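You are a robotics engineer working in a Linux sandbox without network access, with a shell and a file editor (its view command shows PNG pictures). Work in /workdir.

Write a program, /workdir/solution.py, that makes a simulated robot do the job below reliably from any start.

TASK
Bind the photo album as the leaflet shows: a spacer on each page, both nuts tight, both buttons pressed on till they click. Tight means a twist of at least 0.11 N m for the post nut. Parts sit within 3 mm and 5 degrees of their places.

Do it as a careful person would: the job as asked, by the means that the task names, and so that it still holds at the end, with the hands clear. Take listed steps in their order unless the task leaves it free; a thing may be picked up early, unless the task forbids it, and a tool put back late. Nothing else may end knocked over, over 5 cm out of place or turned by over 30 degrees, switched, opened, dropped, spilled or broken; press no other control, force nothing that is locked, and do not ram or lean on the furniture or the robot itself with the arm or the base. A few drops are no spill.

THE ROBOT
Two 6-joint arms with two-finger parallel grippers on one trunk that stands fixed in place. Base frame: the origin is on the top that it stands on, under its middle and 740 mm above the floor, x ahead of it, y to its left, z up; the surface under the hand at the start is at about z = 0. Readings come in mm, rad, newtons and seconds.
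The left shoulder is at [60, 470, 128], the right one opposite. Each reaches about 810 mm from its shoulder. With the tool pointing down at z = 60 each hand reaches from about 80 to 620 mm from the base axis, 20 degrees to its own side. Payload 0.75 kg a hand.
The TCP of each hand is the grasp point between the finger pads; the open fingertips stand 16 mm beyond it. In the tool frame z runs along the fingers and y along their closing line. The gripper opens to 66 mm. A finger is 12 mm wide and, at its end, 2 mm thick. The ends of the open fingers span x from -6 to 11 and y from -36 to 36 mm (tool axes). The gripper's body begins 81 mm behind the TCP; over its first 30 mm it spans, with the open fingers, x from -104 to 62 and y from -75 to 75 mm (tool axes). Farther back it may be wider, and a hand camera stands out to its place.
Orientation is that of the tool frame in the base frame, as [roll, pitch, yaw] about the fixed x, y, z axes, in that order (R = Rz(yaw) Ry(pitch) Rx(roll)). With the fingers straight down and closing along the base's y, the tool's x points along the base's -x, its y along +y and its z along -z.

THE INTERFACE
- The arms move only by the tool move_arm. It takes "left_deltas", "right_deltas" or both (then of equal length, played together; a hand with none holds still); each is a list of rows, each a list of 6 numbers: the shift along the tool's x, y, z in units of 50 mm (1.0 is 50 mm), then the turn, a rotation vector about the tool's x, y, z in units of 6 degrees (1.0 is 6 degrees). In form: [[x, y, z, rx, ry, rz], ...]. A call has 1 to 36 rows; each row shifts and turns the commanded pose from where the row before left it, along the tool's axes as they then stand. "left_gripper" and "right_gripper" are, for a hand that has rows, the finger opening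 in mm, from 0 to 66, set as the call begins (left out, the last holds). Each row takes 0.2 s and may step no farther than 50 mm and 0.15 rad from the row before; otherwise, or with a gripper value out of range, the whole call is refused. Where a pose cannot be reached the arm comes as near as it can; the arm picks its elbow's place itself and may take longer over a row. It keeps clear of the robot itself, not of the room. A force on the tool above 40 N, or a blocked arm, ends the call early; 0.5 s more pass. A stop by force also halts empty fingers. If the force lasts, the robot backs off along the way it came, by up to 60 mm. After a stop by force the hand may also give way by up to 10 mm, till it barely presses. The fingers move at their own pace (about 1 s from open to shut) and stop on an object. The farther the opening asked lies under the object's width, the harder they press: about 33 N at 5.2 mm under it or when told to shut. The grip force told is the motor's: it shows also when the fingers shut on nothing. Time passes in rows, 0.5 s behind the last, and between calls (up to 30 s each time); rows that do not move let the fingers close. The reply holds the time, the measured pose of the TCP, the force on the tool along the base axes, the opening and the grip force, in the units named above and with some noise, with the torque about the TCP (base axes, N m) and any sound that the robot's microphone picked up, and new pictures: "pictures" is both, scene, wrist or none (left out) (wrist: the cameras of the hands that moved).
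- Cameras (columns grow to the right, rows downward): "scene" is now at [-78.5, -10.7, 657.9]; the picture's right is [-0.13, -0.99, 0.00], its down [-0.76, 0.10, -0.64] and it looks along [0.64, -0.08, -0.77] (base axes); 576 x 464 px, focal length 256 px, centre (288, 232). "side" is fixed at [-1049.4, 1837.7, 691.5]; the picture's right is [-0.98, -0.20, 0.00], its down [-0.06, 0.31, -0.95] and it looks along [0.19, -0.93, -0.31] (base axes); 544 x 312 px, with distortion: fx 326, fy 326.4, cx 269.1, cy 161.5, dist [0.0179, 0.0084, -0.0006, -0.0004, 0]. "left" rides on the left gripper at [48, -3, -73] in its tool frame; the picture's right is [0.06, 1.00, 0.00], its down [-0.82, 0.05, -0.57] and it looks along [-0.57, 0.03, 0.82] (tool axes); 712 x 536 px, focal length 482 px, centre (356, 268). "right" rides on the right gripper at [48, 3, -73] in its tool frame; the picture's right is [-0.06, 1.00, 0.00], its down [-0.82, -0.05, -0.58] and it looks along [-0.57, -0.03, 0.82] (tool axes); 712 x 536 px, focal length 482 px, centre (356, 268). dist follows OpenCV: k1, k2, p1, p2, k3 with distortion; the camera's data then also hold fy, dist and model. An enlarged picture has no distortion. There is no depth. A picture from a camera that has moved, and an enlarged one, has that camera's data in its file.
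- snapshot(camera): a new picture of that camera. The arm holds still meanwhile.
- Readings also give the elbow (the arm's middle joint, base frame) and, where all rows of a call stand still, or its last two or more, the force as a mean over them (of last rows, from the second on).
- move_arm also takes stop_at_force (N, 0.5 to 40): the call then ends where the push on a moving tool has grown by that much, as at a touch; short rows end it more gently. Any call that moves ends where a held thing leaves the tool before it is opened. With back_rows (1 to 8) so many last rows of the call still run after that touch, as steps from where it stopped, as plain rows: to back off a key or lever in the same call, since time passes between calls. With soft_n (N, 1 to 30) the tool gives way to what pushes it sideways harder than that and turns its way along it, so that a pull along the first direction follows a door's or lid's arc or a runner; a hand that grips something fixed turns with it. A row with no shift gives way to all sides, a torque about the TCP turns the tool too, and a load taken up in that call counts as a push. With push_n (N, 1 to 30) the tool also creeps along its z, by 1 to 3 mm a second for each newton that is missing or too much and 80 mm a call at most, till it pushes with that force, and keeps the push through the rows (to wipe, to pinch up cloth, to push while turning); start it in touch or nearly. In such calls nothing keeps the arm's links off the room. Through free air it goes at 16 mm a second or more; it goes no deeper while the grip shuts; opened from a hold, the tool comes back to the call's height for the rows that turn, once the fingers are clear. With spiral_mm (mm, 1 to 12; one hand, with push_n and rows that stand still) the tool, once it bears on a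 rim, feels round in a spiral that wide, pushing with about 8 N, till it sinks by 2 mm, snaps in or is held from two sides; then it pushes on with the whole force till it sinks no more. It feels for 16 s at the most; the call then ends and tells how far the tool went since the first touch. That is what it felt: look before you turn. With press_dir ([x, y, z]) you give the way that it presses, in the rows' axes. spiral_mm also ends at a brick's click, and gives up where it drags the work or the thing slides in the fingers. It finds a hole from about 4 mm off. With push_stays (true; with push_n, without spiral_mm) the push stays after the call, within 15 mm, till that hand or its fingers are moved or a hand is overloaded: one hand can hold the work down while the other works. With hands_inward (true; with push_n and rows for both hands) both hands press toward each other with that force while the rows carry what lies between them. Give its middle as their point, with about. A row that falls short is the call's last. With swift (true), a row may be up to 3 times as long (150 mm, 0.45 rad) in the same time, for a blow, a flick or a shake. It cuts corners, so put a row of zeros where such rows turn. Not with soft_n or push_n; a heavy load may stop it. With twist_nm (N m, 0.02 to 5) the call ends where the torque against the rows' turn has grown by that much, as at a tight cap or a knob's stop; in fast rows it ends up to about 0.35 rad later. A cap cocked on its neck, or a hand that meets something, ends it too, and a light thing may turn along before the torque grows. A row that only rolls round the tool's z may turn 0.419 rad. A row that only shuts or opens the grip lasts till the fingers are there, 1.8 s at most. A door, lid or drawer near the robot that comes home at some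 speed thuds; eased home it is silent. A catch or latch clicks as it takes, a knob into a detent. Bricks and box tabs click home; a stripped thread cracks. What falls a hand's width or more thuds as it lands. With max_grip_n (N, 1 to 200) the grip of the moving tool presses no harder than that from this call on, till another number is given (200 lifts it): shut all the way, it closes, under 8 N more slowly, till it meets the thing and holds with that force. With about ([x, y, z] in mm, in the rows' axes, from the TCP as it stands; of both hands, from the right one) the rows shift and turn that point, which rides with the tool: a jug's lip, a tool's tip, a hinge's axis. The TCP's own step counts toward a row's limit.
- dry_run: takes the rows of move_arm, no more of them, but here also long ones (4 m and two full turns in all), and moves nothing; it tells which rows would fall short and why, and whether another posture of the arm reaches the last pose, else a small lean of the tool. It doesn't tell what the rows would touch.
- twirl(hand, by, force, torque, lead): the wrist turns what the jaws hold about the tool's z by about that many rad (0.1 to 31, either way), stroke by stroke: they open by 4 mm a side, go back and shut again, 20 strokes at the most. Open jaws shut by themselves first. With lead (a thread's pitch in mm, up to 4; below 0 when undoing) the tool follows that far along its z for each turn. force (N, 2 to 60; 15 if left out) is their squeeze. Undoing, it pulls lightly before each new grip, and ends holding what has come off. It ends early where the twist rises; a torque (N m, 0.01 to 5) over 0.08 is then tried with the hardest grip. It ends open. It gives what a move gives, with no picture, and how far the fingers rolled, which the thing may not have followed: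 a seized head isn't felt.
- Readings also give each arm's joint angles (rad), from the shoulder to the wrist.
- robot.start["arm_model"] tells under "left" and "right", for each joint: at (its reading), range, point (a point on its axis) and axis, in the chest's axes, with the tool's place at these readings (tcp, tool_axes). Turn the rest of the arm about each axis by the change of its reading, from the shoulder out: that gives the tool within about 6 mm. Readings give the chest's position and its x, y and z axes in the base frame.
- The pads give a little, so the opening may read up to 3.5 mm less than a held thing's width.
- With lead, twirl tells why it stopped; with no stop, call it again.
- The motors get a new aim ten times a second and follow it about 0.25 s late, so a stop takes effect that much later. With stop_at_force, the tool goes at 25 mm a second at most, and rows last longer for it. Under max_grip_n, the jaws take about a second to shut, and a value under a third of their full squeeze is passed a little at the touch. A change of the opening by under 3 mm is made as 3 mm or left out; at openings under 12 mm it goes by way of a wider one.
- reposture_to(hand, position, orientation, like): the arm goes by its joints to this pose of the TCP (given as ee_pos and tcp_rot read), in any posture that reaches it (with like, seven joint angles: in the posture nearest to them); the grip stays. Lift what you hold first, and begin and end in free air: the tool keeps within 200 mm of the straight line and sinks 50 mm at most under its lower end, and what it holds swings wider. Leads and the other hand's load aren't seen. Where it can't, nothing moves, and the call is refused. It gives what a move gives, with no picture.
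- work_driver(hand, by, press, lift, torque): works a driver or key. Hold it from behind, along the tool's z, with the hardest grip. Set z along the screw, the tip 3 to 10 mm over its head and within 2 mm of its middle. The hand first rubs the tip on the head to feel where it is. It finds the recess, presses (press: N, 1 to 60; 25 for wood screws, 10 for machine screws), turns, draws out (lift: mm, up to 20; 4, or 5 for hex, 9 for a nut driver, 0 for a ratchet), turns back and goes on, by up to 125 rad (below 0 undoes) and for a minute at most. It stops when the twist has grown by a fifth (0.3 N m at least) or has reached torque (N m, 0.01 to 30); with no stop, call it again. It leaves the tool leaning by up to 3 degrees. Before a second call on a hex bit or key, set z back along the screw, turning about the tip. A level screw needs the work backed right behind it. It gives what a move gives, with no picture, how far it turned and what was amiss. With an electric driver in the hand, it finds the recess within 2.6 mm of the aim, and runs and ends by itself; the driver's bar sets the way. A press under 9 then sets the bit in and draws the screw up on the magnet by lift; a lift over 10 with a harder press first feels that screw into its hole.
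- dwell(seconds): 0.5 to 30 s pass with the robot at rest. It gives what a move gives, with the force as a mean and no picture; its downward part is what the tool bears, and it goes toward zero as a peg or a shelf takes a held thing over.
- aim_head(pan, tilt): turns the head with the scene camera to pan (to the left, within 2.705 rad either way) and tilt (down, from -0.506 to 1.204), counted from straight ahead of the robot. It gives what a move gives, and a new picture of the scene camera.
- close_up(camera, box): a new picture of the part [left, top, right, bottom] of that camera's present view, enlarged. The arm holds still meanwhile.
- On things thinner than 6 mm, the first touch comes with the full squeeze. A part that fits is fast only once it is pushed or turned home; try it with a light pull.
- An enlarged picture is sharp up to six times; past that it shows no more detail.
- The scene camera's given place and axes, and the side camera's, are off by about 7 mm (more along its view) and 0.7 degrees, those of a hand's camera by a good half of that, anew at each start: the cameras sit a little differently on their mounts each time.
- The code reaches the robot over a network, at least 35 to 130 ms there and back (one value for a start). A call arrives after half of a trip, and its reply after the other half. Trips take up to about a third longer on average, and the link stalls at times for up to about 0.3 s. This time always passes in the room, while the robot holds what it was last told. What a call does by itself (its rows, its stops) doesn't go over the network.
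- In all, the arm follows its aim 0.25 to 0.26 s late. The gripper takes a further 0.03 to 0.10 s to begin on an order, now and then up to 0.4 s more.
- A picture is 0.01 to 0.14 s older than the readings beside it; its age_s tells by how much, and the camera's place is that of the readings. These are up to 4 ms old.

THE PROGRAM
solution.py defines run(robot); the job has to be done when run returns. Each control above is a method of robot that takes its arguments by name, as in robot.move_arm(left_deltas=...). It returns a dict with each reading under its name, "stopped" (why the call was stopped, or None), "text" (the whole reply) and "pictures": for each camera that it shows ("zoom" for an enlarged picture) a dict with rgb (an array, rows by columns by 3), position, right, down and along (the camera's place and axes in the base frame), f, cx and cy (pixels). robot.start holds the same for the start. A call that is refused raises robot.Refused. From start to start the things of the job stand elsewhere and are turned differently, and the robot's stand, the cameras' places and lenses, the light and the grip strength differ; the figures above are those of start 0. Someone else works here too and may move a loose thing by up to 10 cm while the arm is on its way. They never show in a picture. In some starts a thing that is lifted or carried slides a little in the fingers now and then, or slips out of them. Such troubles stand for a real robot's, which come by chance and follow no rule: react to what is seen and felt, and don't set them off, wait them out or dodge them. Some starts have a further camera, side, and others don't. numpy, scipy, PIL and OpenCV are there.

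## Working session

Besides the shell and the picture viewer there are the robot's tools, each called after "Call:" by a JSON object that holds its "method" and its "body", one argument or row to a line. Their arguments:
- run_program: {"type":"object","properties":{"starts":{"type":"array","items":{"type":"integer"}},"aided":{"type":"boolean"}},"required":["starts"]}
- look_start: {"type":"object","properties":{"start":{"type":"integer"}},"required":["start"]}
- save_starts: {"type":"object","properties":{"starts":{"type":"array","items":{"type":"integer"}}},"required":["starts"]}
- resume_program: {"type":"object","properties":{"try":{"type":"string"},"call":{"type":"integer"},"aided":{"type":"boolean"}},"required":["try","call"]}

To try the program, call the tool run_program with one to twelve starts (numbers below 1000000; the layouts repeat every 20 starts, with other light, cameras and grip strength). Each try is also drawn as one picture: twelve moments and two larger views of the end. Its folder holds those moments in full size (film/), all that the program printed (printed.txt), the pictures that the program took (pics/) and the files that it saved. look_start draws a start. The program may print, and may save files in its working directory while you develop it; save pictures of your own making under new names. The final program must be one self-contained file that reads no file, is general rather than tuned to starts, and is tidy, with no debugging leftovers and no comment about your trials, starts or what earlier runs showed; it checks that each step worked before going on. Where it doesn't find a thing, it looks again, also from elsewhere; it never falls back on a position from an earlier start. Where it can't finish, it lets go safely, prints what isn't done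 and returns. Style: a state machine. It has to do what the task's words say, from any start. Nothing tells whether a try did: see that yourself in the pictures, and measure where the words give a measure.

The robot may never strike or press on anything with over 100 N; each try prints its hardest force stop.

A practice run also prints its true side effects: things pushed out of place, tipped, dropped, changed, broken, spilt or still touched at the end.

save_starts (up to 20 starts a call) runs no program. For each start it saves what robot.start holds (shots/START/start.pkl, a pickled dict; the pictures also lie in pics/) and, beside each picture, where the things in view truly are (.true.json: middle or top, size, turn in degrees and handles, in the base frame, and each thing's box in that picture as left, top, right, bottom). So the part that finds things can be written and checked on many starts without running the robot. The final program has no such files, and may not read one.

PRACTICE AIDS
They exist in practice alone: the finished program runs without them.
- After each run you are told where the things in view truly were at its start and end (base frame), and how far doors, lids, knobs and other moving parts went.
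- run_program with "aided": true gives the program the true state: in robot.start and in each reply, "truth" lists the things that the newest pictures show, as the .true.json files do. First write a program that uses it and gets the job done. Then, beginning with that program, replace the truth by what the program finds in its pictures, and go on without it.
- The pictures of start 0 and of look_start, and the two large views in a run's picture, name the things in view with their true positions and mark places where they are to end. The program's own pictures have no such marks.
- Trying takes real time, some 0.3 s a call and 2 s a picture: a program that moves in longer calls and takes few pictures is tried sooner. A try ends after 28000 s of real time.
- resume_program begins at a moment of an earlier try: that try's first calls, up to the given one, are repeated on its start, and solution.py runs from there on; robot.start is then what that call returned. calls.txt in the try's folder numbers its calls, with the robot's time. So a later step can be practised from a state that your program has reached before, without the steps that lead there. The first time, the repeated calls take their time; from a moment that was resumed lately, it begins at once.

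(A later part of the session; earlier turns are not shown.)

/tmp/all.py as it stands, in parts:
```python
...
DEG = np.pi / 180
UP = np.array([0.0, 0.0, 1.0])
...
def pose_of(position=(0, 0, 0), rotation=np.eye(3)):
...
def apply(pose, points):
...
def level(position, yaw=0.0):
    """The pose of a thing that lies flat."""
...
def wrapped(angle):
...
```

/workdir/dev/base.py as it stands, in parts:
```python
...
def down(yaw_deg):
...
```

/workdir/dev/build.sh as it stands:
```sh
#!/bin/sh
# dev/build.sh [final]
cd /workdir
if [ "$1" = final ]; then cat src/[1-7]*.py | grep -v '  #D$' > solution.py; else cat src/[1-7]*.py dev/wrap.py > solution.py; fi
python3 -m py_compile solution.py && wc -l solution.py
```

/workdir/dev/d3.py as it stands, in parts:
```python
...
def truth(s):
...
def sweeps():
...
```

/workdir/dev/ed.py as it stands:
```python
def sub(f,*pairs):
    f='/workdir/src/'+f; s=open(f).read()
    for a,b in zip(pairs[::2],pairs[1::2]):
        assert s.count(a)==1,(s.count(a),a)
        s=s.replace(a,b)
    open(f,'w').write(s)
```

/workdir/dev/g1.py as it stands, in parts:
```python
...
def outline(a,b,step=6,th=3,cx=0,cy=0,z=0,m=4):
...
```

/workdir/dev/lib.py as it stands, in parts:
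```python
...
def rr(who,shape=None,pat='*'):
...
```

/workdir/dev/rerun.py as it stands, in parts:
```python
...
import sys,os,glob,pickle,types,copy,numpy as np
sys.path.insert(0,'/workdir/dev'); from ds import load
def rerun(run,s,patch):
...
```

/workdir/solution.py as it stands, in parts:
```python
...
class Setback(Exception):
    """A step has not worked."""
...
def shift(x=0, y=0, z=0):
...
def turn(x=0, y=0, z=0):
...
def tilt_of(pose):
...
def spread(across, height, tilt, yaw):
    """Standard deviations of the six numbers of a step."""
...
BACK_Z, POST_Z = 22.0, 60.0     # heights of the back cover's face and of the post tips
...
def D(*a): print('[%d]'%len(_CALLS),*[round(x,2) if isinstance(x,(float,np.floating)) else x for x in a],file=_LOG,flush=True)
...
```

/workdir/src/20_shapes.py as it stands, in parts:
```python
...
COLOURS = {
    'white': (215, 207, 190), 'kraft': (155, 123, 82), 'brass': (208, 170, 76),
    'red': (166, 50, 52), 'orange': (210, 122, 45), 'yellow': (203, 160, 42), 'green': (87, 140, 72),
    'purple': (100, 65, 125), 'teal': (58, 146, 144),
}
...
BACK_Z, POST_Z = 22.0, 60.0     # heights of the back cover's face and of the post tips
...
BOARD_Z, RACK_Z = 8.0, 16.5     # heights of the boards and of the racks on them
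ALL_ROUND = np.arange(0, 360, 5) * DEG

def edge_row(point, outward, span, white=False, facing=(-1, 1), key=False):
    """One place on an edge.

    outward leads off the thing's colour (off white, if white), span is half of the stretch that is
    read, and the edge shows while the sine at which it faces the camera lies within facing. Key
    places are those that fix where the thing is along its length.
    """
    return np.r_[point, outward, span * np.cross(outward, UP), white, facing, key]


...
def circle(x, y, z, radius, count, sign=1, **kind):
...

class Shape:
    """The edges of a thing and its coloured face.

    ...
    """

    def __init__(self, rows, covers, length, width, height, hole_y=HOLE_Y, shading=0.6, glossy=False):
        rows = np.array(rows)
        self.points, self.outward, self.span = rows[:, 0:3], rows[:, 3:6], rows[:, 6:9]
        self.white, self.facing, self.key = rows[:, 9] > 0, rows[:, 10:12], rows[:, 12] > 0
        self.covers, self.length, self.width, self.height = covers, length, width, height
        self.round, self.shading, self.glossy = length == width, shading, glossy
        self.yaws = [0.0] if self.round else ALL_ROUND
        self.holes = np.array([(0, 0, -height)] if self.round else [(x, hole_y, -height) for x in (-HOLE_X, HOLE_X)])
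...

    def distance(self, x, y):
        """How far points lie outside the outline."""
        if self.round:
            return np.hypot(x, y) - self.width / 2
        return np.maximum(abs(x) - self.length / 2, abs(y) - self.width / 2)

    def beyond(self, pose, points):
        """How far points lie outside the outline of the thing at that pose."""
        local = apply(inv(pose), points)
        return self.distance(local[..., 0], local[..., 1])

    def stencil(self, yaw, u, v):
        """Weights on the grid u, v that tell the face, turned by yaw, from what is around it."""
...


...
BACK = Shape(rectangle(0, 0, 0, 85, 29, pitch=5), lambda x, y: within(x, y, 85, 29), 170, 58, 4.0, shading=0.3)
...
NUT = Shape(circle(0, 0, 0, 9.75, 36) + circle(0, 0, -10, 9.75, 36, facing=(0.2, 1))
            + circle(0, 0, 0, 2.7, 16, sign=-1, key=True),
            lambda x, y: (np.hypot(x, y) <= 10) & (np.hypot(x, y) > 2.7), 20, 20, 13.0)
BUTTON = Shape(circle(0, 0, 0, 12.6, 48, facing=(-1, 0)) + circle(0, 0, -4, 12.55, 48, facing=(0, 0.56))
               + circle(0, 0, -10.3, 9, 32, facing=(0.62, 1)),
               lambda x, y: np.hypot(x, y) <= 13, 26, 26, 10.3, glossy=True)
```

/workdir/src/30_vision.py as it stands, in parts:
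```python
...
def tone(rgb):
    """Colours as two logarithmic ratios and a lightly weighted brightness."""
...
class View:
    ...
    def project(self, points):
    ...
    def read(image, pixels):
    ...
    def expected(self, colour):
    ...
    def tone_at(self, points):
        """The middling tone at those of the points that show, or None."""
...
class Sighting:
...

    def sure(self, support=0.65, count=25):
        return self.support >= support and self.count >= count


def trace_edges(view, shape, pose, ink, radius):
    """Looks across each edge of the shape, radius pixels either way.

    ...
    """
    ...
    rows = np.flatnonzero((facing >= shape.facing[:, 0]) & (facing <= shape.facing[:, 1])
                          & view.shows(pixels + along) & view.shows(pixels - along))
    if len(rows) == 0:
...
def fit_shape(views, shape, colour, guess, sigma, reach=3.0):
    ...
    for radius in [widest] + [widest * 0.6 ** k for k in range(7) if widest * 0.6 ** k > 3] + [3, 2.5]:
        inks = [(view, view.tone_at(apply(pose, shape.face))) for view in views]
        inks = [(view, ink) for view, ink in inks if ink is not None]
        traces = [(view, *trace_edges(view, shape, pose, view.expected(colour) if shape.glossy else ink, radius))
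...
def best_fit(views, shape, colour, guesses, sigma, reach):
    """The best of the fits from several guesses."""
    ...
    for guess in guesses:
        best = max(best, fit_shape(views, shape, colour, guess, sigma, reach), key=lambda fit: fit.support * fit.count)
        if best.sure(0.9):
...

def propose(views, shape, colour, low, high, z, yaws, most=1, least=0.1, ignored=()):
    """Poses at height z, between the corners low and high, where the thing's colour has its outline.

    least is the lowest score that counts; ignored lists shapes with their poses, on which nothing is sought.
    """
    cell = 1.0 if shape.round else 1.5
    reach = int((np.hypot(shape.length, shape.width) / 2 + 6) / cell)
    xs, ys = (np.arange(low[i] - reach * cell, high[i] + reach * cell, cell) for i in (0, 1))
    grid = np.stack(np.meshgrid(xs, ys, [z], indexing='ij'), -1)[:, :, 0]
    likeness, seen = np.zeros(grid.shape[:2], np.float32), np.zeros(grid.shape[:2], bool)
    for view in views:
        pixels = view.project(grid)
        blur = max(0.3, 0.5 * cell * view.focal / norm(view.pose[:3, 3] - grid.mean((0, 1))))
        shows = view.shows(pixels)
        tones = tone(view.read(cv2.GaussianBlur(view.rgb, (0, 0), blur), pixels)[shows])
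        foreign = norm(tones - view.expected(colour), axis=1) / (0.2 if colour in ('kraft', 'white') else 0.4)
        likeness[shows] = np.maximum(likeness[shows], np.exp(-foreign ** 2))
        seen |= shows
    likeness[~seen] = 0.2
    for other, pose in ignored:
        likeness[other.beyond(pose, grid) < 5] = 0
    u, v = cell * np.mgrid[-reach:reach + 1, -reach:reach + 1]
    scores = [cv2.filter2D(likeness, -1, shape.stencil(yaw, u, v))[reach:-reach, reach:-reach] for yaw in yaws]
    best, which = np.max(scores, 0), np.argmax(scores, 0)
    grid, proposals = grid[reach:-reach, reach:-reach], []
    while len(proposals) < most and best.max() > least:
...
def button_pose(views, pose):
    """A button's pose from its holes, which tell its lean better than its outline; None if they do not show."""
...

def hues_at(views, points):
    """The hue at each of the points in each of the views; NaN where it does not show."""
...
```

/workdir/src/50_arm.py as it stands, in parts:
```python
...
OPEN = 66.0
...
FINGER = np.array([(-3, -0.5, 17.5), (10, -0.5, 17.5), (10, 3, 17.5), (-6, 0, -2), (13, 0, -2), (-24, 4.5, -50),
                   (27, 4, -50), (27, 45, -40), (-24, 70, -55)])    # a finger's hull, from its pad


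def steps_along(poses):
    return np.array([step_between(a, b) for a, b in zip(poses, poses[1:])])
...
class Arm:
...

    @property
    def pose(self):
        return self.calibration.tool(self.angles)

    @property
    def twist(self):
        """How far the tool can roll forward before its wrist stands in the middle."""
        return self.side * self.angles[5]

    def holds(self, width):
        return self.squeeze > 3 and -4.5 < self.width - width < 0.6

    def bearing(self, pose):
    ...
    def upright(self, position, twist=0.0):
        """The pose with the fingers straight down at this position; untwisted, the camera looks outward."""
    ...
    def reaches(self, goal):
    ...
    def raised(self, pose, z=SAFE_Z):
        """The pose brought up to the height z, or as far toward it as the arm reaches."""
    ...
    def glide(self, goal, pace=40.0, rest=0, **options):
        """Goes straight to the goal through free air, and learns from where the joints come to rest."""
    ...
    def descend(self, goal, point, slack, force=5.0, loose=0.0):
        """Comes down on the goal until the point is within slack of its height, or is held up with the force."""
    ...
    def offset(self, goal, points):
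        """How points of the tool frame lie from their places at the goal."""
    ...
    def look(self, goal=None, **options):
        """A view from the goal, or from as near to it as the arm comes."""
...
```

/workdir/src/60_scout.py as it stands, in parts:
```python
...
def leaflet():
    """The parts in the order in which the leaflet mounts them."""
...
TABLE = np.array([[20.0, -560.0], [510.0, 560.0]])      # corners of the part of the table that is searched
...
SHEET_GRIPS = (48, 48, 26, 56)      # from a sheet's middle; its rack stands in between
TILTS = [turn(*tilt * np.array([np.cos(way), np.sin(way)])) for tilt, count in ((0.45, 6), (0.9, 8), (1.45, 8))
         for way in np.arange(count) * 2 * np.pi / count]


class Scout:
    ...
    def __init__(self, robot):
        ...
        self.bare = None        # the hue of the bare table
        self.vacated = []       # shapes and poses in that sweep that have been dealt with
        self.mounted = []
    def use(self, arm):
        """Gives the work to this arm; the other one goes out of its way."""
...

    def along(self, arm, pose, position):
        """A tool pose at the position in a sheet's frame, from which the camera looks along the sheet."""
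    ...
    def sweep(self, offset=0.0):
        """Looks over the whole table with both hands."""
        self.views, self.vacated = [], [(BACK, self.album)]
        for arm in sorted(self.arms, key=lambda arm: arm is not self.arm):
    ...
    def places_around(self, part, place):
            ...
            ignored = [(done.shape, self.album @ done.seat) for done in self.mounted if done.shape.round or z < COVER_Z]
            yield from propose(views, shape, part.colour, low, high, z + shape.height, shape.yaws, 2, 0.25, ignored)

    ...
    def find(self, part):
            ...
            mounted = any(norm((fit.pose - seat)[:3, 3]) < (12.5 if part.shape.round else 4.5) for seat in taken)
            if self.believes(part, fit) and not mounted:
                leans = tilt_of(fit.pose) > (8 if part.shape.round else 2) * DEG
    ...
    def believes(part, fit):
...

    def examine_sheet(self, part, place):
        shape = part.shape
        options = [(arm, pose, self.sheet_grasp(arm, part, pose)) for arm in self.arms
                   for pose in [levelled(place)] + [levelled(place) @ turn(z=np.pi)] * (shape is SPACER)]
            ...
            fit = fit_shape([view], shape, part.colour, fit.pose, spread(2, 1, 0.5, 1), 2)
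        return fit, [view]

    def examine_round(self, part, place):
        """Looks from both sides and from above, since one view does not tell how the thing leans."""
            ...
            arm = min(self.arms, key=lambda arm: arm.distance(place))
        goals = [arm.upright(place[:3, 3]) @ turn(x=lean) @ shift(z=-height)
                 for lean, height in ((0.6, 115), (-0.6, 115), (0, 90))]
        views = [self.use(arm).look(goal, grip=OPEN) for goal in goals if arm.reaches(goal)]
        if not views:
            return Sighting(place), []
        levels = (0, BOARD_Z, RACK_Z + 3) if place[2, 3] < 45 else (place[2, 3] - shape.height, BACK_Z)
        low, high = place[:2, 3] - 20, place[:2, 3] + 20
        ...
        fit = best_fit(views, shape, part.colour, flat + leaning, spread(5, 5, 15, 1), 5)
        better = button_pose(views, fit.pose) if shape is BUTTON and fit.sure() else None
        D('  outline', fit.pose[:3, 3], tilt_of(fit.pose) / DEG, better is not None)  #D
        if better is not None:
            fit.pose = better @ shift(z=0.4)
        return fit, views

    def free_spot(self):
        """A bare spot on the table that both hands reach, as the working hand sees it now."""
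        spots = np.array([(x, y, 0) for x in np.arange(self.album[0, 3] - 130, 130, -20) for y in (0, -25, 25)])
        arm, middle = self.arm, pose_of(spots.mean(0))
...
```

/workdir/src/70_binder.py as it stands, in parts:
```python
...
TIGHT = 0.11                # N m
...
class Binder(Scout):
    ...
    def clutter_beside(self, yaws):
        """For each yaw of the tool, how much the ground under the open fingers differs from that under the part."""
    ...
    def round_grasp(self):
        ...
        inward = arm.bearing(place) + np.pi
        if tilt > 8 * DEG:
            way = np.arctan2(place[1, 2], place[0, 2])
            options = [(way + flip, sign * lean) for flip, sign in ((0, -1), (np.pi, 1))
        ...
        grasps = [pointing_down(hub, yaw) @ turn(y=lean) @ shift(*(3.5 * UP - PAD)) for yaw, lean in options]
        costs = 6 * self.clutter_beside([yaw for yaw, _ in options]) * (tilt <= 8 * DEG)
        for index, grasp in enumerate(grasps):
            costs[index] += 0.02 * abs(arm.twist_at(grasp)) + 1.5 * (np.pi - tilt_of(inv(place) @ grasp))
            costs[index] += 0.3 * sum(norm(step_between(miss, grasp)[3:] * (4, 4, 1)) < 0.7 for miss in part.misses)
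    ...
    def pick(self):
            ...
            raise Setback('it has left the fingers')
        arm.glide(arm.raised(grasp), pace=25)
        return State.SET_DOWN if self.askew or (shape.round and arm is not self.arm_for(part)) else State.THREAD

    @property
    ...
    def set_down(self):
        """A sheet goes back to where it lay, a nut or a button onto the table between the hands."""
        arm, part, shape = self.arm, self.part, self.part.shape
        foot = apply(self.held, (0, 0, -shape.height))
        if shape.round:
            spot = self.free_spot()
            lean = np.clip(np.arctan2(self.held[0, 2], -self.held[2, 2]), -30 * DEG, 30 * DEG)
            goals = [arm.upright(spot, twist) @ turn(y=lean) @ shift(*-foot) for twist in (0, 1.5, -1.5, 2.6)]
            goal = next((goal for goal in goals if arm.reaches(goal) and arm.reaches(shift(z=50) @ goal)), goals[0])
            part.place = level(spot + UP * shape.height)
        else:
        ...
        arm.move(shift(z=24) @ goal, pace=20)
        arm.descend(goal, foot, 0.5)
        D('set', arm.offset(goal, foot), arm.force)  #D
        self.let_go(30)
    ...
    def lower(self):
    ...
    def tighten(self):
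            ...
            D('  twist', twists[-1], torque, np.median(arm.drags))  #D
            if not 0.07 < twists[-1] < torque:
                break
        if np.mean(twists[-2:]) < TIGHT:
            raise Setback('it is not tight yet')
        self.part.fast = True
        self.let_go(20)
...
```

```bash
cd /workdir; mkdir -p bak/c9 && cp src/*.py bak/c9/; cat > /tmp/e1.py <<'E'
import sys; sys.path.insert(0,'/workdir/dev')
from ed import sub
sub('20_shapes.py',
'''def edge_row(point, outward, span, white=False, facing=(-1, 1), key=False):''',
'''def edge_row(point, outward, span, white=False, facing=(-1, 1), key=False, below=False):''',
'''    places are those that fix where the thing is along its length.
    """
    return np.r_[point, outward, span * np.cross(outward, UP), white, facing, key]''',
'''    places are those that fix where the thing is along its length. Those marked below show when
    the camera sees the thing's underside.
    """
    return np.r_[point, outward, span * np.cross(outward, UP), white, facing, key, below]''',
'''class Shape:
    """The edges''',
'''class Outline:
    """A rectangle, or a circle if it is as long as it is wide."""

    def __init__(self, length, width):
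        self.length, self.width, self.round = length, width, length == width

    def distance(self, x, y):
        """How far points lie outside it."""
        if self.round:
            return np.hypot(x, y) - self.width / 2
        return np.maximum(abs(x) - self.length / 2, abs(y) - self.width / 2)

    def beyond(self, pose, points):
        """How far points lie outside it when it is at that pose."""
        local = apply(inv(pose), points)
        return self.distance(local[..., 0], local[..., 1])


class Shape(Outline):
    """The edges''',
'''        rows = np.array(rows)
''','''        super().__init__(length, width)
        rows = np.array(rows)
''',
'''        self.white, self.facing, self.key = rows[:, 9] > 0, rows[:, 10:12], rows[:, 12] > 0
        self.covers, self.length, self.width, self.height = covers, length, width, height
        self.round, self.shading, self.glossy = length == width, shading, glossy
''','''        self.white, self.facing = rows[:, 9] > 0, rows[:, 10:12]
        self.key, self.below = rows[:, 12] > 0, rows[:, 13] > 0
        self.covers, self.height, self.shading, self.glossy = covers, height, shading, glossy
''',
'''    def distance(self, x, y):
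        """How far points lie outside the outline."""
        if self.round:
            return np.hypot(x, y) - self.width / 2
        return np.maximum(abs(x) - self.length / 2, abs(y) - self.width / 2)

    def beyond(self, pose, points):
        """How far points lie outside the outline of the thing at that pose."""
        local = apply(inv(pose), points)
        return self.distance(local[..., 0], local[..., 1])

    def stencil''','''    def stencil''',
'''            + circle(0, 0, 0, 2.7, 16, sign=-1, key=True),
''','''            + circle(0, 0, 0, 2.7, 16, sign=-1, key=True)
            + circle(0, 0, -10, 9.75, 36, below=True) + circle(0, 0, 0, 9.75, 36, facing=(0.2, 1), below=True)
            + circle(0, 0, -13, 2.7, 16, sign=-1, key=True, below=True),
''',
'''               + circle(0, 0, -10.3, 9, 32, facing=(0.62, 1)),
               lambda x, y: np.hypot(x, y) <= 13, 26, 26, 10.3, glossy=True)''',
'''               + circle(0, 0, -10.3, 9, 32, facing=(0.62, 1))
               + circle(0, 0, 0, 12.6, 48, facing=(0, 1), below=True)
               + circle(0, 0, -4, 12.55, 48, facing=(-0.56, 0), below=True)
               + circle(0, 0, -10.3, 9, 32, facing=(-1, -0.62), below=True),
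               lambda x, y: np.hypot(x, y) <= 13, 26, 26, 10.3, glossy=True)
LEAFLET = Outline(400, 580)     # what the leaflet on its stand hides of the table''')

sub('30_vision.py',
'''def trace_edges(view, shape, pose, ink, radius):''',
'''def from_below(view, shape, pose):
    """Whether the view shows the thing's underside."""
    return shape.below.any() and apply(inv(pose), view.pose[:3, 3])[2] < -shape.height / 2


def trace_edges(view, shape, pose, ink, radius):''',
'''                          & view.shows(pixels + along) & view.shows(pixels - along))''',
'''                          & (shape.below == from_below(view, shape, pose))
                          & view.shows(pixels + along) & view.shows(pixels - along))''',
'''        inks = [(view, view.tone_at(apply(pose, shape.face))) for view in views]
''','''        faces = [apply(pose, shape.face - 0.8 * shape.height * UP * from_below(view, shape, pose)) for view in views]
        inks = [(view, view.tone_at(face)) for view, face in zip(views, faces)]
''',
'''def propose(views, shape, colour, low, high, z, yaws, most=1, least=0.1, ignored=()):
    """Poses at height z, between the corners low and high, where the thing's colour has its outline.

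    least is the lowest score that counts; ignored lists shapes with their poses, on which nothing is sought.
    """
    cell = 1.0 if shape.round else 1.5
    reach = int((np.hypot(shape.length, shape.width) / 2 + 6) / cell)
    xs, ys = (np.arange(low[i] - reach * cell, high[i] + reach * cell, cell) for i in (0, 1))
    grid = np.stack(np.meshgrid(xs, ys, [z], indexing='ij'), -1)[:, :, 0]
    likeness, seen = np.zeros(grid.shape[:2], np.float32), np.zeros(grid.shape[:2], bool)
    for view in views:
        pixels = view.project(grid)
        blur = max(0.3, 0.5 * cell * view.focal / norm(view.pose[:3, 3] - grid.mean((0, 1))))
        shows = view.shows(pixels)
        tones = tone(view.read(cv2.GaussianBlur(view.rgb, (0, 0), blur), pixels)[shows])
        foreign = norm(tones - view.expected(colour), axis=1) / (0.2 if colour in ('kraft', 'white') else 0.4)
        likeness[shows] = np.maximum(likeness[shows], np.exp(-foreign ** 2))
        seen |= shows
    likeness[~seen] = 0.2
    for other, pose in ignored:
        likeness[other.beyond(pose, grid) < 5] = 0
    u, v = cell * np.mgrid[-reach:reach + 1, -reach:reach + 1]
    scores = [cv2.filter2D(likeness, -1, shape.stencil(yaw, u, v))[reach:-reach, reach:-reach] for yaw in yaws]
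    best, which = np.max(scores, 0), np.argmax(scores, 0)
    grid, proposals''',
'''def tones_on(views, grid):
    """For each view, which points of a grid it shows, and their tones without its colour cast."""
    for view in views:
        pixels = view.project(grid)
        blur = max(0.3, 0.5 * norm(grid[0, 1] - grid[0, 0]) * view.focal / norm(view.pose[:3, 3] - grid.mean((0, 1))))
        shows = view.shows(pixels)
        if shows.any():
            yield shows, tone(view.read(cv2.GaussianBlur(view.rgb, (0, 0), blur), pixels)[shows]) - view.cast


def colour_scores(views, shape, colour, grid, sought, stencils):
    """For each stencil, how well it matches the patches of the colour at each point of the grid."""
    likeness, seen = np.zeros(sought.shape, np.float32), np.zeros_like(sought)
    for shows, tones in tones_on(views, grid):
        foreign = norm(tones - tone(COLOURS[colour]), axis=1) / (0.2 if colour in ('kraft', 'white') else 0.4)
        likeness[shows] = np.maximum(likeness[shows], np.exp(-foreign ** 2))
        seen |= shows
    likeness[~seen] = 0.2
    return np.array([cv2.filter2D(likeness * sought, -1, stencil) for stencil in stencils])


def disc_scores(views, shape, colour, grid, sought, u, v):
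    """How much richer in the colour than all round it a disc is at each point; gloss may hide the colour itself."""
    radius, hue = shape.width / 2, tone(COLOURS[colour])[:2]
    inner, outer = abs(np.hypot(u, v) / radius - 0.72) < 0.28, abs(np.hypot(u, v) - radius - 4.5) < 2.5
    sectors = [abs(wrapped(np.arctan2(v, u) - way)) < 26 * DEG for way in ALL_ROUND[::9]]
    stencils = [(inner & each) / np.sum(inner & each) - (outer & each) / np.sum(outer & each) for each in sectors]
    two_best = np.zeros((2, *sought.shape), np.float32)
    for shows, tones in tones_on(views, grid):
        richness = np.zeros(sought.shape, np.float32)
        richness[shows] = np.clip((tones[:, :2] @ hue - abs(tones[:, :2] @ (hue[1], -hue[0]))) / (hue @ hue), 0, 1)
        weakest = np.sort([cv2.filter2D(richness, -1, stencil) for stencil in stencils], 0)[:3].mean(0)
        whole = cv2.erode(shows.astype(np.uint8), np.uint8(np.hypot(u, v) < radius))
        two_best = np.sort([*two_best, cv2.dilate(weakest * whole, np.ones((3, 3)))], 0)[1:]
    return 1.6 * two_best.mean(0, keepdims=True) * sought


def propose(views, shape, colour, low, high, z, yaws, most=1, least=0.1, ignored=()):
    """Poses at height z, between the corners low and high, where the thing's colour has its outline.

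    least is the lowest score that counts; ignored lists outlines with their poses, in which nothing is sought.
    """
    cell = 1.0 if shape is NUT else 1.5
    reach = int((np.hypot(shape.length, shape.width) / 2 + 6) / cell)
    xs, ys = (np.arange(low[i] - reach * cell, high[i] + reach * cell, cell) for i in (0, 1))
    grid = np.stack(np.meshgrid(xs, ys, [z], indexing='ij'), -1)[:, :, 0]
    sought = np.all([np.ones(grid.shape[:2])] + [other.beyond(pose, grid) >= 5 for other, pose in ignored], 0)
    u, v = cell * np.mgrid[-reach:reach + 1, -reach:reach + 1]
    if shape.glossy:
        scores = disc_scores(views, shape, colour, grid, sought, u, v)
    else:
        scores = colour_scores(views, colour, grid, sought, [shape.stencil(yaw, u, v) for yaw in yaws])
    scores = scores[:, reach:-reach, reach:-reach]
    best, which = scores.max(0), scores.argmax(0)
    grid, proposals''',
'def colour_scores(views, shape, colour,','def colour_scores(views, colour,')
E
python3 /tmp/e1.py; cat > dev/d7.py <<'E'
from d3 import *
for d in itertools.islice(sweeps(),int(sys.argv[1]),None,2):
    s=int(d['run'].split('_')[1]); T=truth(s)
    off=np.r_[d['album'][:2,3]-min([(375,-30),(375,20),(325,20)],key=lambda a:norm(a-d['album'][:2,3])),0]
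    ign=[(BACK,d['album']),(LEAFLET,pose_of(d['album'][:3,3]+(345,0,0)))]
    line=d['run']; t0=time.time()
    for shape,col,w in((BUTTON,'red','button'),(BUTTON,'yellow','button')):
        ps=propose(d['views'],shape,col,*TABLE,shape.height+2,[0.],3,.25,ign)
        line+=' | '
        for p in ps:
            p=p[:3,3]; near=min(norm((k+off-p)[:2]) for k in T if w in T[k]['name'])
            line+=' *%.0f'%near if near<22 else ' (%d,%d)'%(p[0],p[1])
    print(line,'%.1f'%(time.time()-t0),flush=True)
E
cd dev; export OMP_NUM_THREADS=1; (timeout 570 python3 d7.py 0 > /tmp/a0 & timeout 570 python3 d7.py 1 > /tmp/a1; wait); sort /tmp/a0 /tmp/a1
```

```text
024_0 |  *3 (374,-206) (375,-303) |  *2 (296,368) (165,142) 6.2
024_1 |  *3 (329,-218) (324,-117) |  *6 (249,461) (429,386) 6.3
024_11 |  *5 (372,-309) (377,-209) |  *6 (284,379) (108,155) 6.0
024_13 |  *2 (375,-177) (374,-329) |  *2 (299,362) (216,275) 6.2
024_14 |  *11 (360,-201) (354,-351) |  *11 (285,367) (153,172) 6.2
024_16 |  *8 (375,-185) (377,-299) |  *8 (293,367) (470,290) 6.4
024_17 |  *3 (365,-203) (360,-275) |  *1 (270,425) (452,305) 6.4
024_19 |  *9 (383,-360) (389,-207) |  *11 (311,337) (155,206) 7.6
024_3 |  *4 (356,-210) (362,-243) |  *2 (296,362) (477,140) 7.6
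024_5 |  *4 (390,-350) (374,-198) |  *3 (309,404) (477,176) 6.9
024_6 |  *7 (324,-176) (327,-225) |  *7 (252,449) (165,373) 7.8
024_8 |  *6 (387,-309) (378,-159) |  *1 (297,409) (218,277) 7.2
025_0 |  *1 (375,-204) (381,-354) |  *1 (296,367) (165,142) 7.3
025_22 |  *2 (366,-179) (374,-276) |  *2 (293,359) (206,358) 8.3
025_24 |  *2 (395,-185) (389,-335) |  *3 (303,359) (483,287) 7.0
025_27 |  *5 (365,-215) (362,-281) |  *6 (285,338) (464,265) 7.4
025_28 |  *4 (371,-164) (378,-269) |  *4 (297,404) (219,272) 7.7
025_29 |  *3 (383,-221) (381,-371) |  *3 (299,335) (479,292) 7.2
025_30 |  *5 (366,-183) (372,-234) |  *4 (288,383) (284,419) 6.6
025_32 |  *6 (366,-200) (368,-300) |  *3 (218,344) (287,367) 6.6
025_33 |  *3 (381,-333) (381,-284) |  *3 (306,359) (224,271) 6.7
025_35 |  *3 (375,-233) (356,-383) |  *2 (308,377) (489,304) 6.2
025_38 |  *6 (386,-201) (392,-353) |  *3 (288,374) (473,200) 6.2
025_6 |  *7 (324,-174) (329,-225) |  *7 (255,451) (168,373) 6.1
027_38 |  *2 (386,-354) (384,-203) |  *1 (291,374) (171,209) 6.1
027_41 |  *2 (323,-152) (320,-122) |  *3 (248,457) (426,383) 5.9
027_43 |  *11 (359,-195) (366,-230) |  *11 (282,374) (461,305) 6.1
027_45 |  *4 (375,-222) (392,-372) |  *5 (303,382) (476,191) 6.0
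027_46 |  *4 (332,-192) (344,-344) |  *4 (248,433) (425,335) 6.3
027_48 |  *4 (384,-308) (372,-158) |  *3 (294,410) (218,278) 6.0
027_51 |  *1 (389,-221) (384,-317) |  *3 (303,370) (125,151) 5.9
027_53 |  *6 (362,-282) (365,-179) |  *3 (293,364) (210,277) 5.9
027_54 |  *6 (375,-200) (378,-267) |  *5 (281,365) (155,158) 5.9
027_56 |  *2 (374,-176) (374,-326) |  *3 (281,376) (461,301) 6.0
027_57 |  *6 (404,-201) (398,-353) |  *6 (299,425) (482,308) 5.8
027_59 |  *3 (374,-195) (371,-296) |  *2 (287,349) (131,214) 5.8
```

```bash
cd /workdir; cat > /tmp/e2.py <<'E'
import sys; sys.path.insert(0,'/workdir/dev')
from ed import sub
sub('30_vision.py','return 1.6 * two_best.mean(0, keepdims=True) * sought','return two_best.sum(0, keepdims=True) * sought',
'''    def sure(self, support=0.65, count=25):
        return self.support >= support and self.count >= count
''','''    @property
    def merit(self):
        return self.support * self.count

    def sure(self, support=0.65, count=25):
        return self.support >= support and self.count >= count
''',
"sigma, reach), key=lambda fit: fit.support * fit.count)","sigma, reach), key=lambda fit: fit.merit)")
sub('50_arm.py',
'''# a finger's hull, from its pad
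''','''# a finger's hull, from its pad
HAND = np.array(list(itertools.product(np.linspace(-104, 62, 6), np.linspace(-75, 75, 6), (-78, -112)))
                + [(x, y, -z) for x, y in ((35, 0), (-35, 0), (0, 35), (0, -35)) for z in (150, 190, 230)])
''')
sub('60_scout.py',
'''TILTS = [turn(*tilt * np.array([np.cos(way), np.sin(way)])) for tilt, count in ((0.45, 6), (0.9, 8), (1.45, 8))
         for way in np.arange(count) * 2 * np.pi / count]
''','''TILTS = [turn(*tilt * np.array([np.cos(way), np.sin(way)])) for tilt, count in ((0.45, 6), (0.9, 8), (1.57, 12))
         for way in np.arange(count) * 2 * np.pi / count]
LEAFLET_X = 150.0       # from the album's middle to the foot of the leaflet, which leans back behind it
''',
'''    def along(self, arm, pose, position):''',
'''    @property
    def leaflet_place(self):
        return pose_of(self.album[:3, 3] + (LEAFLET_X + LEAFLET.length / 2 - 5, 0, 0))

    def roomy(self, pose):
        """Whether the hand's body, at this pose, keeps clear of the head's pole, the album and the leaflet."""
        body = apply(pose, HAND)
        pole = norm(body[:, :2], axis=1) < 45
        album = (BACK.beyond(self.album, body) < 25) & (body[:, 2] < POST_Z + 15)
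        return not np.any(pole | album | (LEAFLET.beyond(self.leaflet_place, body - body[:, 2:] * (0.55, 0, 0)) < 0))

    def along(self, arm, pose, position):''',
"self.views, self.vacated = [], [(BACK, self.album)]","self.views, self.vacated = [], [(BACK, self.album), (LEAFLET, self.leaflet_place)]",
"# shapes and poses in that sweep","# outlines and poses in that sweep",
'''            yield from propose(views, shape, part.colour, low, high, z + shape.height''',
'''            ignored.append((LEAFLET, self.leaflet_place))
            yield from propose(views, shape, part.colour, low, high, z + shape.height''',
"if self.believes(part, fit) and not mounted:","if views and not mounted:",
'''        return fit, [view]

''','''        return fit, [view] if self.believes(part, fit) else []

''',
'''    def examine_sheet(self, part, place):
''','''    def examine_sheet(self, part, place):
        """Gives the sighting and, if that is the part, the views of it."""
''',
'''        goals = [arm.upright(place[:3, 3]) @ turn(x=lean) @ shift(z=-height)
                 for lean, height in ((0.6, 115), (-0.6, 115), (0, 90))]
        views = [self.use(arm).look(goal, grip=OPEN) for goal in goals if arm.reaches(goal)]
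        if not views:
            return Sighting(place), []
''','''        goals = []
        for lean, height in ((0.6, 115), (-0.6, 115), (0, 90)):
            options = [arm.upright(place[:3, 3]) @ turn(share * lean, away) @ shift(z=-height)
                       for share, away in ((1, 0), (0.7, -0.2), (0.3, -0.3))]
            goals += [goal for goal in options if arm.reaches(goal) and self.roomy(goal)][:1]
        if len(goals) < 2:
            return Sighting(place), []
        views = [self.use(arm).look(goal, grip=OPEN) for goal in goals]
''',
'''        better = button_pose(views, fit.pose) if shape is BUTTON and fit.sure() else None
        D('  outline', fit.pose[:3, 3], tilt_of(fit.pose) / DEG, better is not None)  #D
        if better is not None:
            fit.pose = better @ shift(z=0.4)
        return fit, views
''','''        better = button_pose(views, fit.pose) if shape is BUTTON and fit.sure(0.5, 50) else None
        D('  outline', fit.support, fit.count, fit.keys, fit.pose[:3, 3], tilt_of(fit.pose) / DEG, better is not None)  #D
        if better is not None:
            return Sighting(better @ shift(z=0.4)), views
        if shape is BUTTON or fit.keys < 0.6:
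            overturned = [guess @ shift(z=-shape.height) @ turn(x=np.pi) for guess in flat]
            fit = max(fit, best_fit(views, shape, part.colour, overturned, spread(5, 5, 5, 1), 5),
                      key=lambda fit: fit.merit)
        return fit, views if fit.sure(0.65, 60) and fit.keys > 0.45 else []
''',
'''np.arange(self.album[0, 3] - 130, 130, -20)''','''np.arange(self.album[0, 3] - 130, 145, -15)''')
sub('70_binder.py',
'''        if tilt > 8 * DEG:
            way =''','''        if tilt > 160 * DEG:
            options = [(inward + twist, lean * DEG) for lean in (30, 0) for twist in np.arange(-2.7, 2.8, 0.3)]
        elif tilt > 8 * DEG:
            way =''',
'''        costs = 6 * self.clutter_beside([yaw for yaw, _ in options]) * (tilt <= 8 * DEG)
        for index, grasp in enumerate(grasps):
''','''        ground = apply(place, shape.points)[:, 2].min()
        grasps = [shift(z=max(ground - 1.5 - apply(grasp, FINGER[:2])[:, 2].min(), 0)) @ grasp for grasp in grasps]
        costs = 6 * self.clutter_beside([yaw for yaw, _ in options]) * (abs(np.sin(tilt)) < 0.14)
        for index, grasp in enumerate(grasps):
            costs[index] += 2 * (not self.roomy(grasp))
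''',
'''        arm.glide(arm.raised(grasp), pace=25)
''','''        arm.glide(arm.raised(grasp), pace=25)
        self.setbacks += self.askew
''',
'''        """A sheet goes back to where it lay, a nut or a button onto the table between the hands."""
        arm, part, shape = self.arm, self.part, self.part.shape
        foot = apply(self.held, (0, 0, -shape.height))
        if shape.round:
            spot = self.free_spot()
            lean = np.clip(np.arctan2(self.held[0, 2], -self.held[2, 2]), -30 * DEG, 30 * DEG)
            goals = [arm.upright(spot, twist) @ turn(y=lean) @ shift(*-foot) for twist in (0, 1.5, -1.5, 2.6)]
            goal = next((goal for goal in goals if arm.reaches(goal) and arm.reaches(shift(z=50) @ goal)), goals[0])
''','''        """A sheet goes back to where it lay; a nut or a button between the hands, as upright as the hand can lean."""
        arm, part, shape = self.arm, self.part, self.part.shape
        middle = apply(self.held, (0, 0, -shape.height / 2))
        if shape.round:
            spot = self.free_spot()
            lean = np.clip(np.arctan2(self.held[0, 2], -self.held[2, 2]), -48 * DEG, 35 * DEG)
            goals = [arm.upright(spot, twist) @ turn(y=share * lean) @ shift(*-middle)
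                     for share in (1, 0.7, 0) for twist in (0, 2.7, -2.7, 1.5, -1.5)]
            goals = [shift(z=-apply(goal @ self.held, shape.points)[:, 2].min()) @ goal for goal in goals]
            goal = next((goal for goal in goals
                         if self.roomy(goal) and arm.reaches(goal) and arm.reaches(shift(z=50) @ goal)), goals[-5])
''',
'''        arm.descend(goal, foot, 0.5)
        D('set', arm.offset(goal, foot), arm.force)  #D''','''        arm.descend(goal, middle, 0.5)
        D('set', arm.offset(goal, middle), arm.force, tilt_of(arm.pose) / DEG, tilt_of(arm.pose @ self.held) / DEG, arm.twist)  #D''',
'''            if not 0.07 < twists[-1] < torque:
                break
        if np.mean(twists[-2:]) < TIGHT:
            raise Setback('it is not tight yet')
''','''            if twists[-1] == torque or twists[-1] > 0.2:
                break
        if twists[-1] < TIGHT and np.mean(twists) < 0.06:
            raise Setback('it still runs free')
''')
E
python3 /tmp/e2.py; dev/build.sh; python3 dev/flakes.py solution.py; grep -v '  #D$' src/*.py | awk -F: '{s=$0; sub(/^[^:]*:/,"",s); if (length(s)>120) print}'
```

```text
1634 solution.py
unused local inner disc_scores
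unused local outer disc_scores
unused local index button_pose
unused local posts strangeness
unused local x strangeness
unused local distance places_around
unused local bearing places_around
unused local tilts examine_sheet
unused local lean examine_round
unused local height examine_round
unused local low examine_round
unused local high examine_round
unused local patch clutter_beside
unused local hub round_grasp
unused local way round_grasp
unused local ground round_grasp
unused local pivot inspect_held
unused local lean set_down
unused local spine sight_seat
unused local heights sight_seat
unused globals ['_time']
unused attrs {'last', 'survey', 'push', 'thread', 'check', 'press', 'run_down', 'finish', 'recover', 'locate', 'pick', 'calibrate', '__getattr__', 'tighten', 'set_down'}
unknown attrs {'PRIOR'}
long lines [1091, 1387, 1477, 1508, 1617, 1626]
```

```bash
cd /workdir; cat > /tmp/e3.py <<'E'
import sys; sys.path.insert(0,'/workdir/dev')
from ed import sub
sub('70_binder.py','''                break
        if twists[-1] < TIGHT and np.mean(twists) < 0.06:
            raise Setback('it still runs free')
''','''                break
        else:
            if np.mean(twists) < 0.06:
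                raise Setback('it still runs free')
''')
s=open('/workdir/src/60_scout.py').read()
a=s.index("        levels = (0, BOARD_Z, RACK_Z + 3)"); b=s.index("    def free_spot")
s=s[:a]+'''        fit = fit_round(views, shape, part.colour, place)
        return fit, views if fit.sure(0.65, 60) and fit.keys > 0.45 else []

'''+s[b:]
s=s.replace('''TILTS = [turn(*tilt * np.array([np.cos(way), np.sin(way)])) for tilt, count in ((0.45, 6), (0.9, 8), (1.57, 12))
         for way in np.arange(count) * 2 * np.pi / count]
''','')
open('/workdir/src/60_scout.py','w').write(s)
sub('30_vision.py','''def hues_at(views, points):''','''def fit_round(views, shape, colour, place):
    """Fits a nut or a button near the place, whether it stands, leans, lies on its side or is upside down."""
    levels = (0, BOARD_Z, RACK_Z + 3) if place[2, 3] < 45 else (place[2, 3] - shape.height, BACK_Z)
    low, high = place[:2, 3] - 20, place[:2, 3] + 20
    flat = [guess for z in levels for guess in propose(views, shape, colour, low, high, z + shape.height, [0])]
    tilts = [turn(tilt * np.cos(way), tilt * np.sin(way))
             for tilt, step in ((0.45, 12), (0.9, 9), (1.57, 6)) for way in ALL_ROUND[::step]]
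    leaning = [guess @ shift(z=-4) @ tilt @ shift(z=4) for guess in flat[:2] for tilt in tilts]
    fit = best_fit(views, shape, colour, flat + leaning, spread(5, 5, 15, 1), 5)
    from_holes = button_pose(views, fit.pose) if shape is BUTTON and fit.sure(0.5, 50) else None
    D('  outline', fit.support, fit.count, fit.keys, fit.pose[:3, 3], tilt_of(fit.pose) / DEG, from_holes is not None)  #D
    if from_holes is not None:
        return Sighting(from_holes @ shift(z=0.4), 1.0, fit.count, 1.0)
    overturned = [guess @ shift(z=-shape.height) @ turn(x=np.pi) for guess in flat]
    if shape is BUTTON or fit.keys < 0.6:
        return max(fit, best_fit(views, shape, colour, overturned, spread(5, 5, 5, 1), 5), key=lambda fit: fit.merit)
    return fit


def hues_at(views, points):''')
E
python3 /tmp/e3.py; dev/build.sh; cat > dev/d8.py <<'E'
from lib import *
import time,lib
lib.D=lambda *a:None
for d in itertools.islice(rr('examine_round'),int(sys.argv[1]),None,2):
    if d['guess'] is None or len(d['views'])<2: continue
    sh=globals()[d['shape']]; t0=time.time()
    f=fit_round(d['views'],sh,d['colour'],level(d['guess'][:3,3]))
    T=[t for t in d['truth'] or [] if d['shape'].lower() in t['name']]; t=min(T,key=lambda t:norm(t['centre']-f.pose[:3,3]),default=None)
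    print(d['run'],d['call'],d['shape'],d['colour'],'old %.2f %d'%(d['support'],d['count']),'new %.2f %d %.2f'%(f.support,f.count,f.keys),'moved %.1f'%norm(f.pose[:3,3]-d['pose'][:3,3]),'tilt %.0f'%(tilt_of(f.pose)/DEG),t and (t['tilt'],round(norm(t['centre']-f.pose[:3,3]))),'%.1fs'%(time.time()-t0),flush=True)
E
cd dev; export OMP_NUM_THREADS=1; (timeout 570 python3 d8.py 0 > /tmp/a0 & timeout 570 python3 d8.py 1 > /tmp/a1; wait); sort /tmp/a0 /tmp/a1
```

```text
1640 solution.py
024_0 359 NUT brass old 0.88 166 new 0.88 166 0.94 moved 0.0 tilt 1 (0, 9) 2.5s
024_0 468 NUT brass old 0.99 187 new 0.99 187 1.00 moved 0.0 tilt 1 (0, 7) 0.1s
024_0 494 NUT brass old 0.97 180 new 0.97 180 1.00 moved 0.0 tilt 0 (0, 7) 0.1s
024_0 609 BUTTON red old 0.93 130 new 1.00 130 1.00 moved 0.7 tilt 5 (5, 6) 0.2s
024_0 622 BUTTON red old 0.92 128 new 1.00 133 1.00 moved 0.6 tilt 5 (5, 6) 0.2s
024_0 635 BUTTON red old 0.91 127 new 1.00 123 1.00 moved 0.7 tilt 4 (5, 6) 0.1s
024_0 648 BUTTON red old 0.96 136 new 1.00 136 1.00 moved 0.7 tilt 5 (5, 6) 0.5s
024_0 661 BUTTON red old 0.96 130 new 1.00 130 1.00 moved 0.7 tilt 5 (5, 6) 1.4s
024_0 674 BUTTON red old 0.94 131 new 1.00 132 1.00 moved 0.6 tilt 4 (5, 6) 0.1s
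024_0 701 BUTTON red old 0.98 131 new 1.00 130 1.00 moved 0.8 tilt 0 (0, 4) 0.1s
024_0 732 BUTTON yellow old 0.86 118 new 1.00 118 1.00 moved 0.6 tilt 1 (0, 5) 2.1s
024_1 354 NUT brass old 0.94 176 new 0.94 176 1.00 moved 0.0 tilt 0 (0, 18) 0.1s
024_1 368 NUT brass old 0.98 182 new 0.98 182 1.00 moved 0.0 tilt 1 (0, 17) 0.1s
024_1 481 NUT brass old 0.93 174 new 0.93 174 1.00 moved 0.0 tilt 1 (0, 19) 0.1s
024_1 509 NUT brass old 0.90 169 new 0.90 169 0.98 moved 0.0 tilt 1 (0, 16) 0.1s
024_1 658 BUTTON red old 0.86 116 new 1.00 123 1.00 moved 0.5 tilt 1 (0, 16) 2.5s
024_1 685 BUTTON red old 0.90 126 new 1.00 124 1.00 moved 0.4 tilt 1 (0, 18) 0.4s
024_1 728 BUTTON yellow old 0.88 123 new 1.00 122 1.00 moved 0.6 tilt 0 (0, 16) 2.4s
024_11 333 NUT brass old 0.95 179 new 0.95 179 1.00 moved 0.0 tilt 1 (0, 18) 0.1s
024_11 444 NUT brass old 0.92 171 new 0.92 171 0.98 moved 0.0 tilt 1 (0, 12) 0.1s
024_11 471 NUT brass old 0.93 173 new 0.93 173 1.00 moved 0.0 tilt 1 (0, 11) 0.1s
024_11 593 BUTTON red old 0.83 112 new 1.00 125 1.00 moved 0.9 tilt 57 (56, 6) 1.2s
024_11 620 BUTTON red old 0.90 123 new 1.00 121 1.00 moved 0.8 tilt 1 (0, 9) 0.1s
024_11 651 BUTTON yellow old 0.91 124 new 1.00 124 1.00 moved 0.7 tilt 1 (0, 7) 1.5s
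024_13 358 NUT brass old 0.95 179 new 0.95 179 1.00 moved 0.0 tilt 1 (0, 7) 0.1s
024_13 506 NUT brass old 0.97 173 new 0.97 173 1.00 moved 0.0 tilt 15 (14, 7) 0.1s
024_13 531 NUT brass old 1.00 186 new 1.00 186 1.00 moved 0.0 tilt 2 (0, 6) 0.1s
024_13 647 BUTTON red old 0.92 128 new 1.00 128 1.00 moved 0.1 tilt 1 (0, 7) 0.1s
024_13 673 BUTTON red old 0.95 125 new 1.00 125 1.00 moved 0.6 tilt 0 (0, 4) 0.1s
024_14 351 NUT brass old 0.94 175 new 0.94 175 1.00 moved 0.0 tilt 1 (0, 13) 0.1s
024_14 460 NUT brass old 0.93 174 new 0.93 174 1.00 moved 0.0 tilt 0 (0, 18) 0.1s
024_14 486 NUT brass old 0.92 172 new 0.92 172 1.00 moved 0.0 tilt 1 (0, 19) 0.1s
024_14 600 BUTTON red old 0.95 132 new 1.00 132 1.00 moved 0.3 tilt 0 (0, 29) 0.1s
024_14 626 BUTTON red old 0.93 123 new 1.00 122 1.00 moved 0.6 tilt 0 (0, 20) 0.1s
024_14 655 BUTTON yellow old 0.89 120 new 1.00 129 1.00 moved 0.8 tilt 0 (0, 28) 1.4s
024_16 337 NUT brass old 0.98 180 new 0.98 180 1.00 moved 0.0 tilt 1 (0, 7) 0.1s
024_16 523 NUT brass old 0.93 169 new 0.93 169 1.00 moved 0.0 tilt 1 (0, 6) 0.1s
024_16 569 NUT brass old 0.89 166 new 0.89 166 1.00 moved 0.0 tilt 1 (0, 8) 2.5s
024_16 680 BUTTON red old 0.96 136 new 1.00 136 1.00 moved 0.8 tilt 1 (0, 15) 0.2s
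024_16 705 BUTTON red old 0.92 121 new 1.00 120 1.00 moved 0.6 tilt 0 (0, 7) 0.1s
024_17 331 NUT brass old 0.97 182 new 0.97 182 1.00 moved 0.0 tilt 15 (15, 22) 0.1s
024_17 468 NUT brass old 0.93 173 new 0.93 173 1.00 moved 0.0 tilt 0 (0, 20) 0.1s
024_17 494 NUT brass old 0.91 167 new 0.91 167 1.00 moved 0.0 tilt 0 (0, 20) 0.1s
024_17 510 NUT brass old 0.93 169 new 0.93 169 1.00 moved 0.0 tilt 0 (0, 19) 0.1s
024_17 689 BUTTON red old 0.98 135 new 1.00 135 1.00 moved 0.3 tilt 29 (29, 18) 0.1s
024_17 716 BUTTON red old 0.92 122 new 1.00 120 1.00 moved 0.6 tilt 0 (0, 18) 0.1s
024_17 747 BUTTON yellow old 0.88 121 new 1.00 126 1.00 moved 0.6 tilt 0 (0, 18) 0.7s
024_3 345 NUT brass old 0.82 154 new 0.82 154 0.94 moved 0.0 tilt 1 (0, 12) 2.7s
024_3 450 NUT brass old 0.79 146 new 0.79 146 0.83 moved 0.0 tilt 1 (0, 12) 2.5s
024_3 466 NUT brass old 0.84 154 new 0.84 154 0.85 moved 0.0 tilt 1 (0, 12) 2.5s
024_3 492 NUT brass old 0.95 175 new 0.95 175 1.00 moved 0.0 tilt 1 (0, 10) 0.1s
024_3 607 BUTTON red old 1.00 139 new 1.00 139 1.00 moved 0.6 tilt 30 (30, 11) 0.1s
024_3 633 BUTTON red old 0.89 123 new 1.00 124 1.00 moved 1.0 tilt 1 (0, 10) 2.3s
024_3 662 BUTTON yellow old 0.88 122 new 1.00 122 1.00 moved 0.3 tilt 0 (0, 9) 0.4s
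024_3 707 BUTTON yellow old 0.94 131 new 1.00 134 1.00 moved 0.5 tilt 0 (0, 9) 0.6s
024_6 324 NUT brass old 0.96 180 new 0.96 180 1.00 moved 0.0 tilt 0 (0, 15) 0.1s
024_6 483 NUT brass old 0.99 184 new 0.99 184 1.00 moved 0.0 tilt 2 (0, 14) 0.1s
024_6 515 NUT brass old 0.92 168 new 0.92 168 0.96 moved 0.0 tilt 2 (0, 14) 0.1s
024_6 547 NUT brass old 0.90 168 new 0.90 168 0.94 moved 0.0 tilt 1 (0, 14) 0.3s
024_6 581 NUT brass old 0.97 179 new 0.97 179 0.96 moved 0.0 tilt 2 (0, 14) 0.1s
024_6 614 NUT brass old 0.99 183 new 0.99 183 1.00 moved 0.0 tilt 1 (0, 14) 0.1s
024_6 647 NUT brass old 0.94 171 new 0.94 171 0.92 moved 0.0 tilt 2 (0, 14) 0.1s
024_6 681 NUT brass old 0.97 179 new 0.97 179 0.98 moved 0.0 tilt 2 (0, 14) 0.1s
024_6 714 NUT brass old 0.96 178 new 0.96 178 0.94 moved 0.0 tilt 2 (0, 14) 0.1s
024_6 748 NUT brass old 0.97 178 new 0.97 178 0.96 moved 0.0 tilt 2 (0, 14) 0.1s
024_8 347 NUT brass old 0.80 148 new 0.80 148 0.83 moved 0.0 tilt 1 (0, 9) 2.5s
024_8 456 NUT brass old 0.90 166 new 0.90 166 0.98 moved 0.0 tilt 47 (47, 6) 0.1s
024_8 482 NUT brass old 0.88 161 new 0.88 161 0.98 moved 0.0 tilt 1 (0, 10) 2.7s
024_8 615 BUTTON red old 0.98 135 new 1.00 136 1.00 moved 0.6 tilt 35 (35, 13) 0.2s
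024_8 642 BUTTON red old 0.90 131 new 1.00 130 1.00 moved 0.7 tilt 1 (0, 9) 0.2s
024_8 670 BUTTON yellow old 0.94 118 new 1.00 114 1.00 moved 0.5 tilt 0 (0, 11) 0.7s
027_38 351 NUT brass old 0.95 178 new 0.95 178 1.00 moved 0.0 tilt 0 (0, 9) 0.1s
027_38 535 NUT brass old 0.93 174 new 0.93 174 1.00 moved 0.0 tilt 1 (0, 8) 0.1s
027_38 564 NUT brass old 0.68 126 new 0.94 174 1.00 moved 9.5 tilt 179 (180, 8) 2.8s
027_38 568 NUT brass old 0.39 78 new 0.41 83 0.50 moved 0.8 tilt 82 (180, 15) 2.7s
027_38 572 NUT brass old 0.43 74 new 0.28 57 0.31 moved 20.7 tilt 85 (180, 36) 2.6s
027_38 576 NUT brass old 0.37 73 new 0.37 73 0.35 moved 0.0 tilt 28 (0, 616) 2.5s
027_38 582 NUT brass old 0.43 86 new 0.43 87 0.23 moved 11.7 tilt 91 (0, 615) 2.6s
027_38 585 NUT brass old 0.29 58 new 0.35 71 0.31 moved 36.3 tilt 83 (0, 610) 2.6s
027_38 588 NUT brass old 0.38 77 new 0.42 84 0.44 moved 16.1 tilt 91 (0, 613) 2.4s
027_38 591 NUT brass old 0.39 77 new 0.40 80 0.29 moved 0.8 tilt 79 (0, 620) 2.3s
027_38 595 NUT brass old 0.29 59 new 0.37 73 0.19 moved 3.9 tilt 104 (0, 61) 2.4s
027_38 599 NUT brass old 0.56 113 new 0.56 113 0.40 moved 0.0 tilt 32 (180, 267) 2.5s
027_38 625 NUT brass old 0.29 58 new 0.34 67 0.12 moved 5.6 tilt 91 (0, 49) 2.4s
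027_38 628 NUT brass old 0.37 74 new 0.36 71 0.48 moved 23.4 tilt 29 (0, 41) 2.5s
027_38 655 NUT brass old 0.39 73 new 0.38 76 0.15 moved 29.6 tilt 104 (0, 56) 2.4s
027_41 327 NUT brass old 0.96 175 new 0.96 175 0.92 moved 0.0 tilt 3 (0, 13) 0.1s
027_41 438 NUT brass old 0.93 169 new 0.93 169 1.00 moved 0.0 tilt 1 (0, 12) 0.1s
027_41 465 NUT brass old 0.93 168 new 0.93 168 1.00 moved 0.0 tilt 1 (0, 12) 0.1s
027_41 592 BUTTON red old 0.91 126 new 1.00 138 1.00 moved 0.5 tilt 1 (0, 12) 0.5s
027_41 618 BUTTON red old 0.90 121 new 1.00 124 1.00 moved 0.5 tilt 0 (0, 13) 2.2s
027_41 647 BUTTON yellow old 0.55 48 new 0.54 46 1.00 moved 2.9 tilt 65 (1, 314) 1.5s
027_41 686 BUTTON yellow old 0.48 42 new 0.49 42 1.00 moved 6.7 tilt 65 (1, 351) 1.7s
027_41 697 BUTTON yellow old 0.53 46 new 0.53 46 1.00 moved 24.1 tilt 63 (1, 353) 1.8s
```

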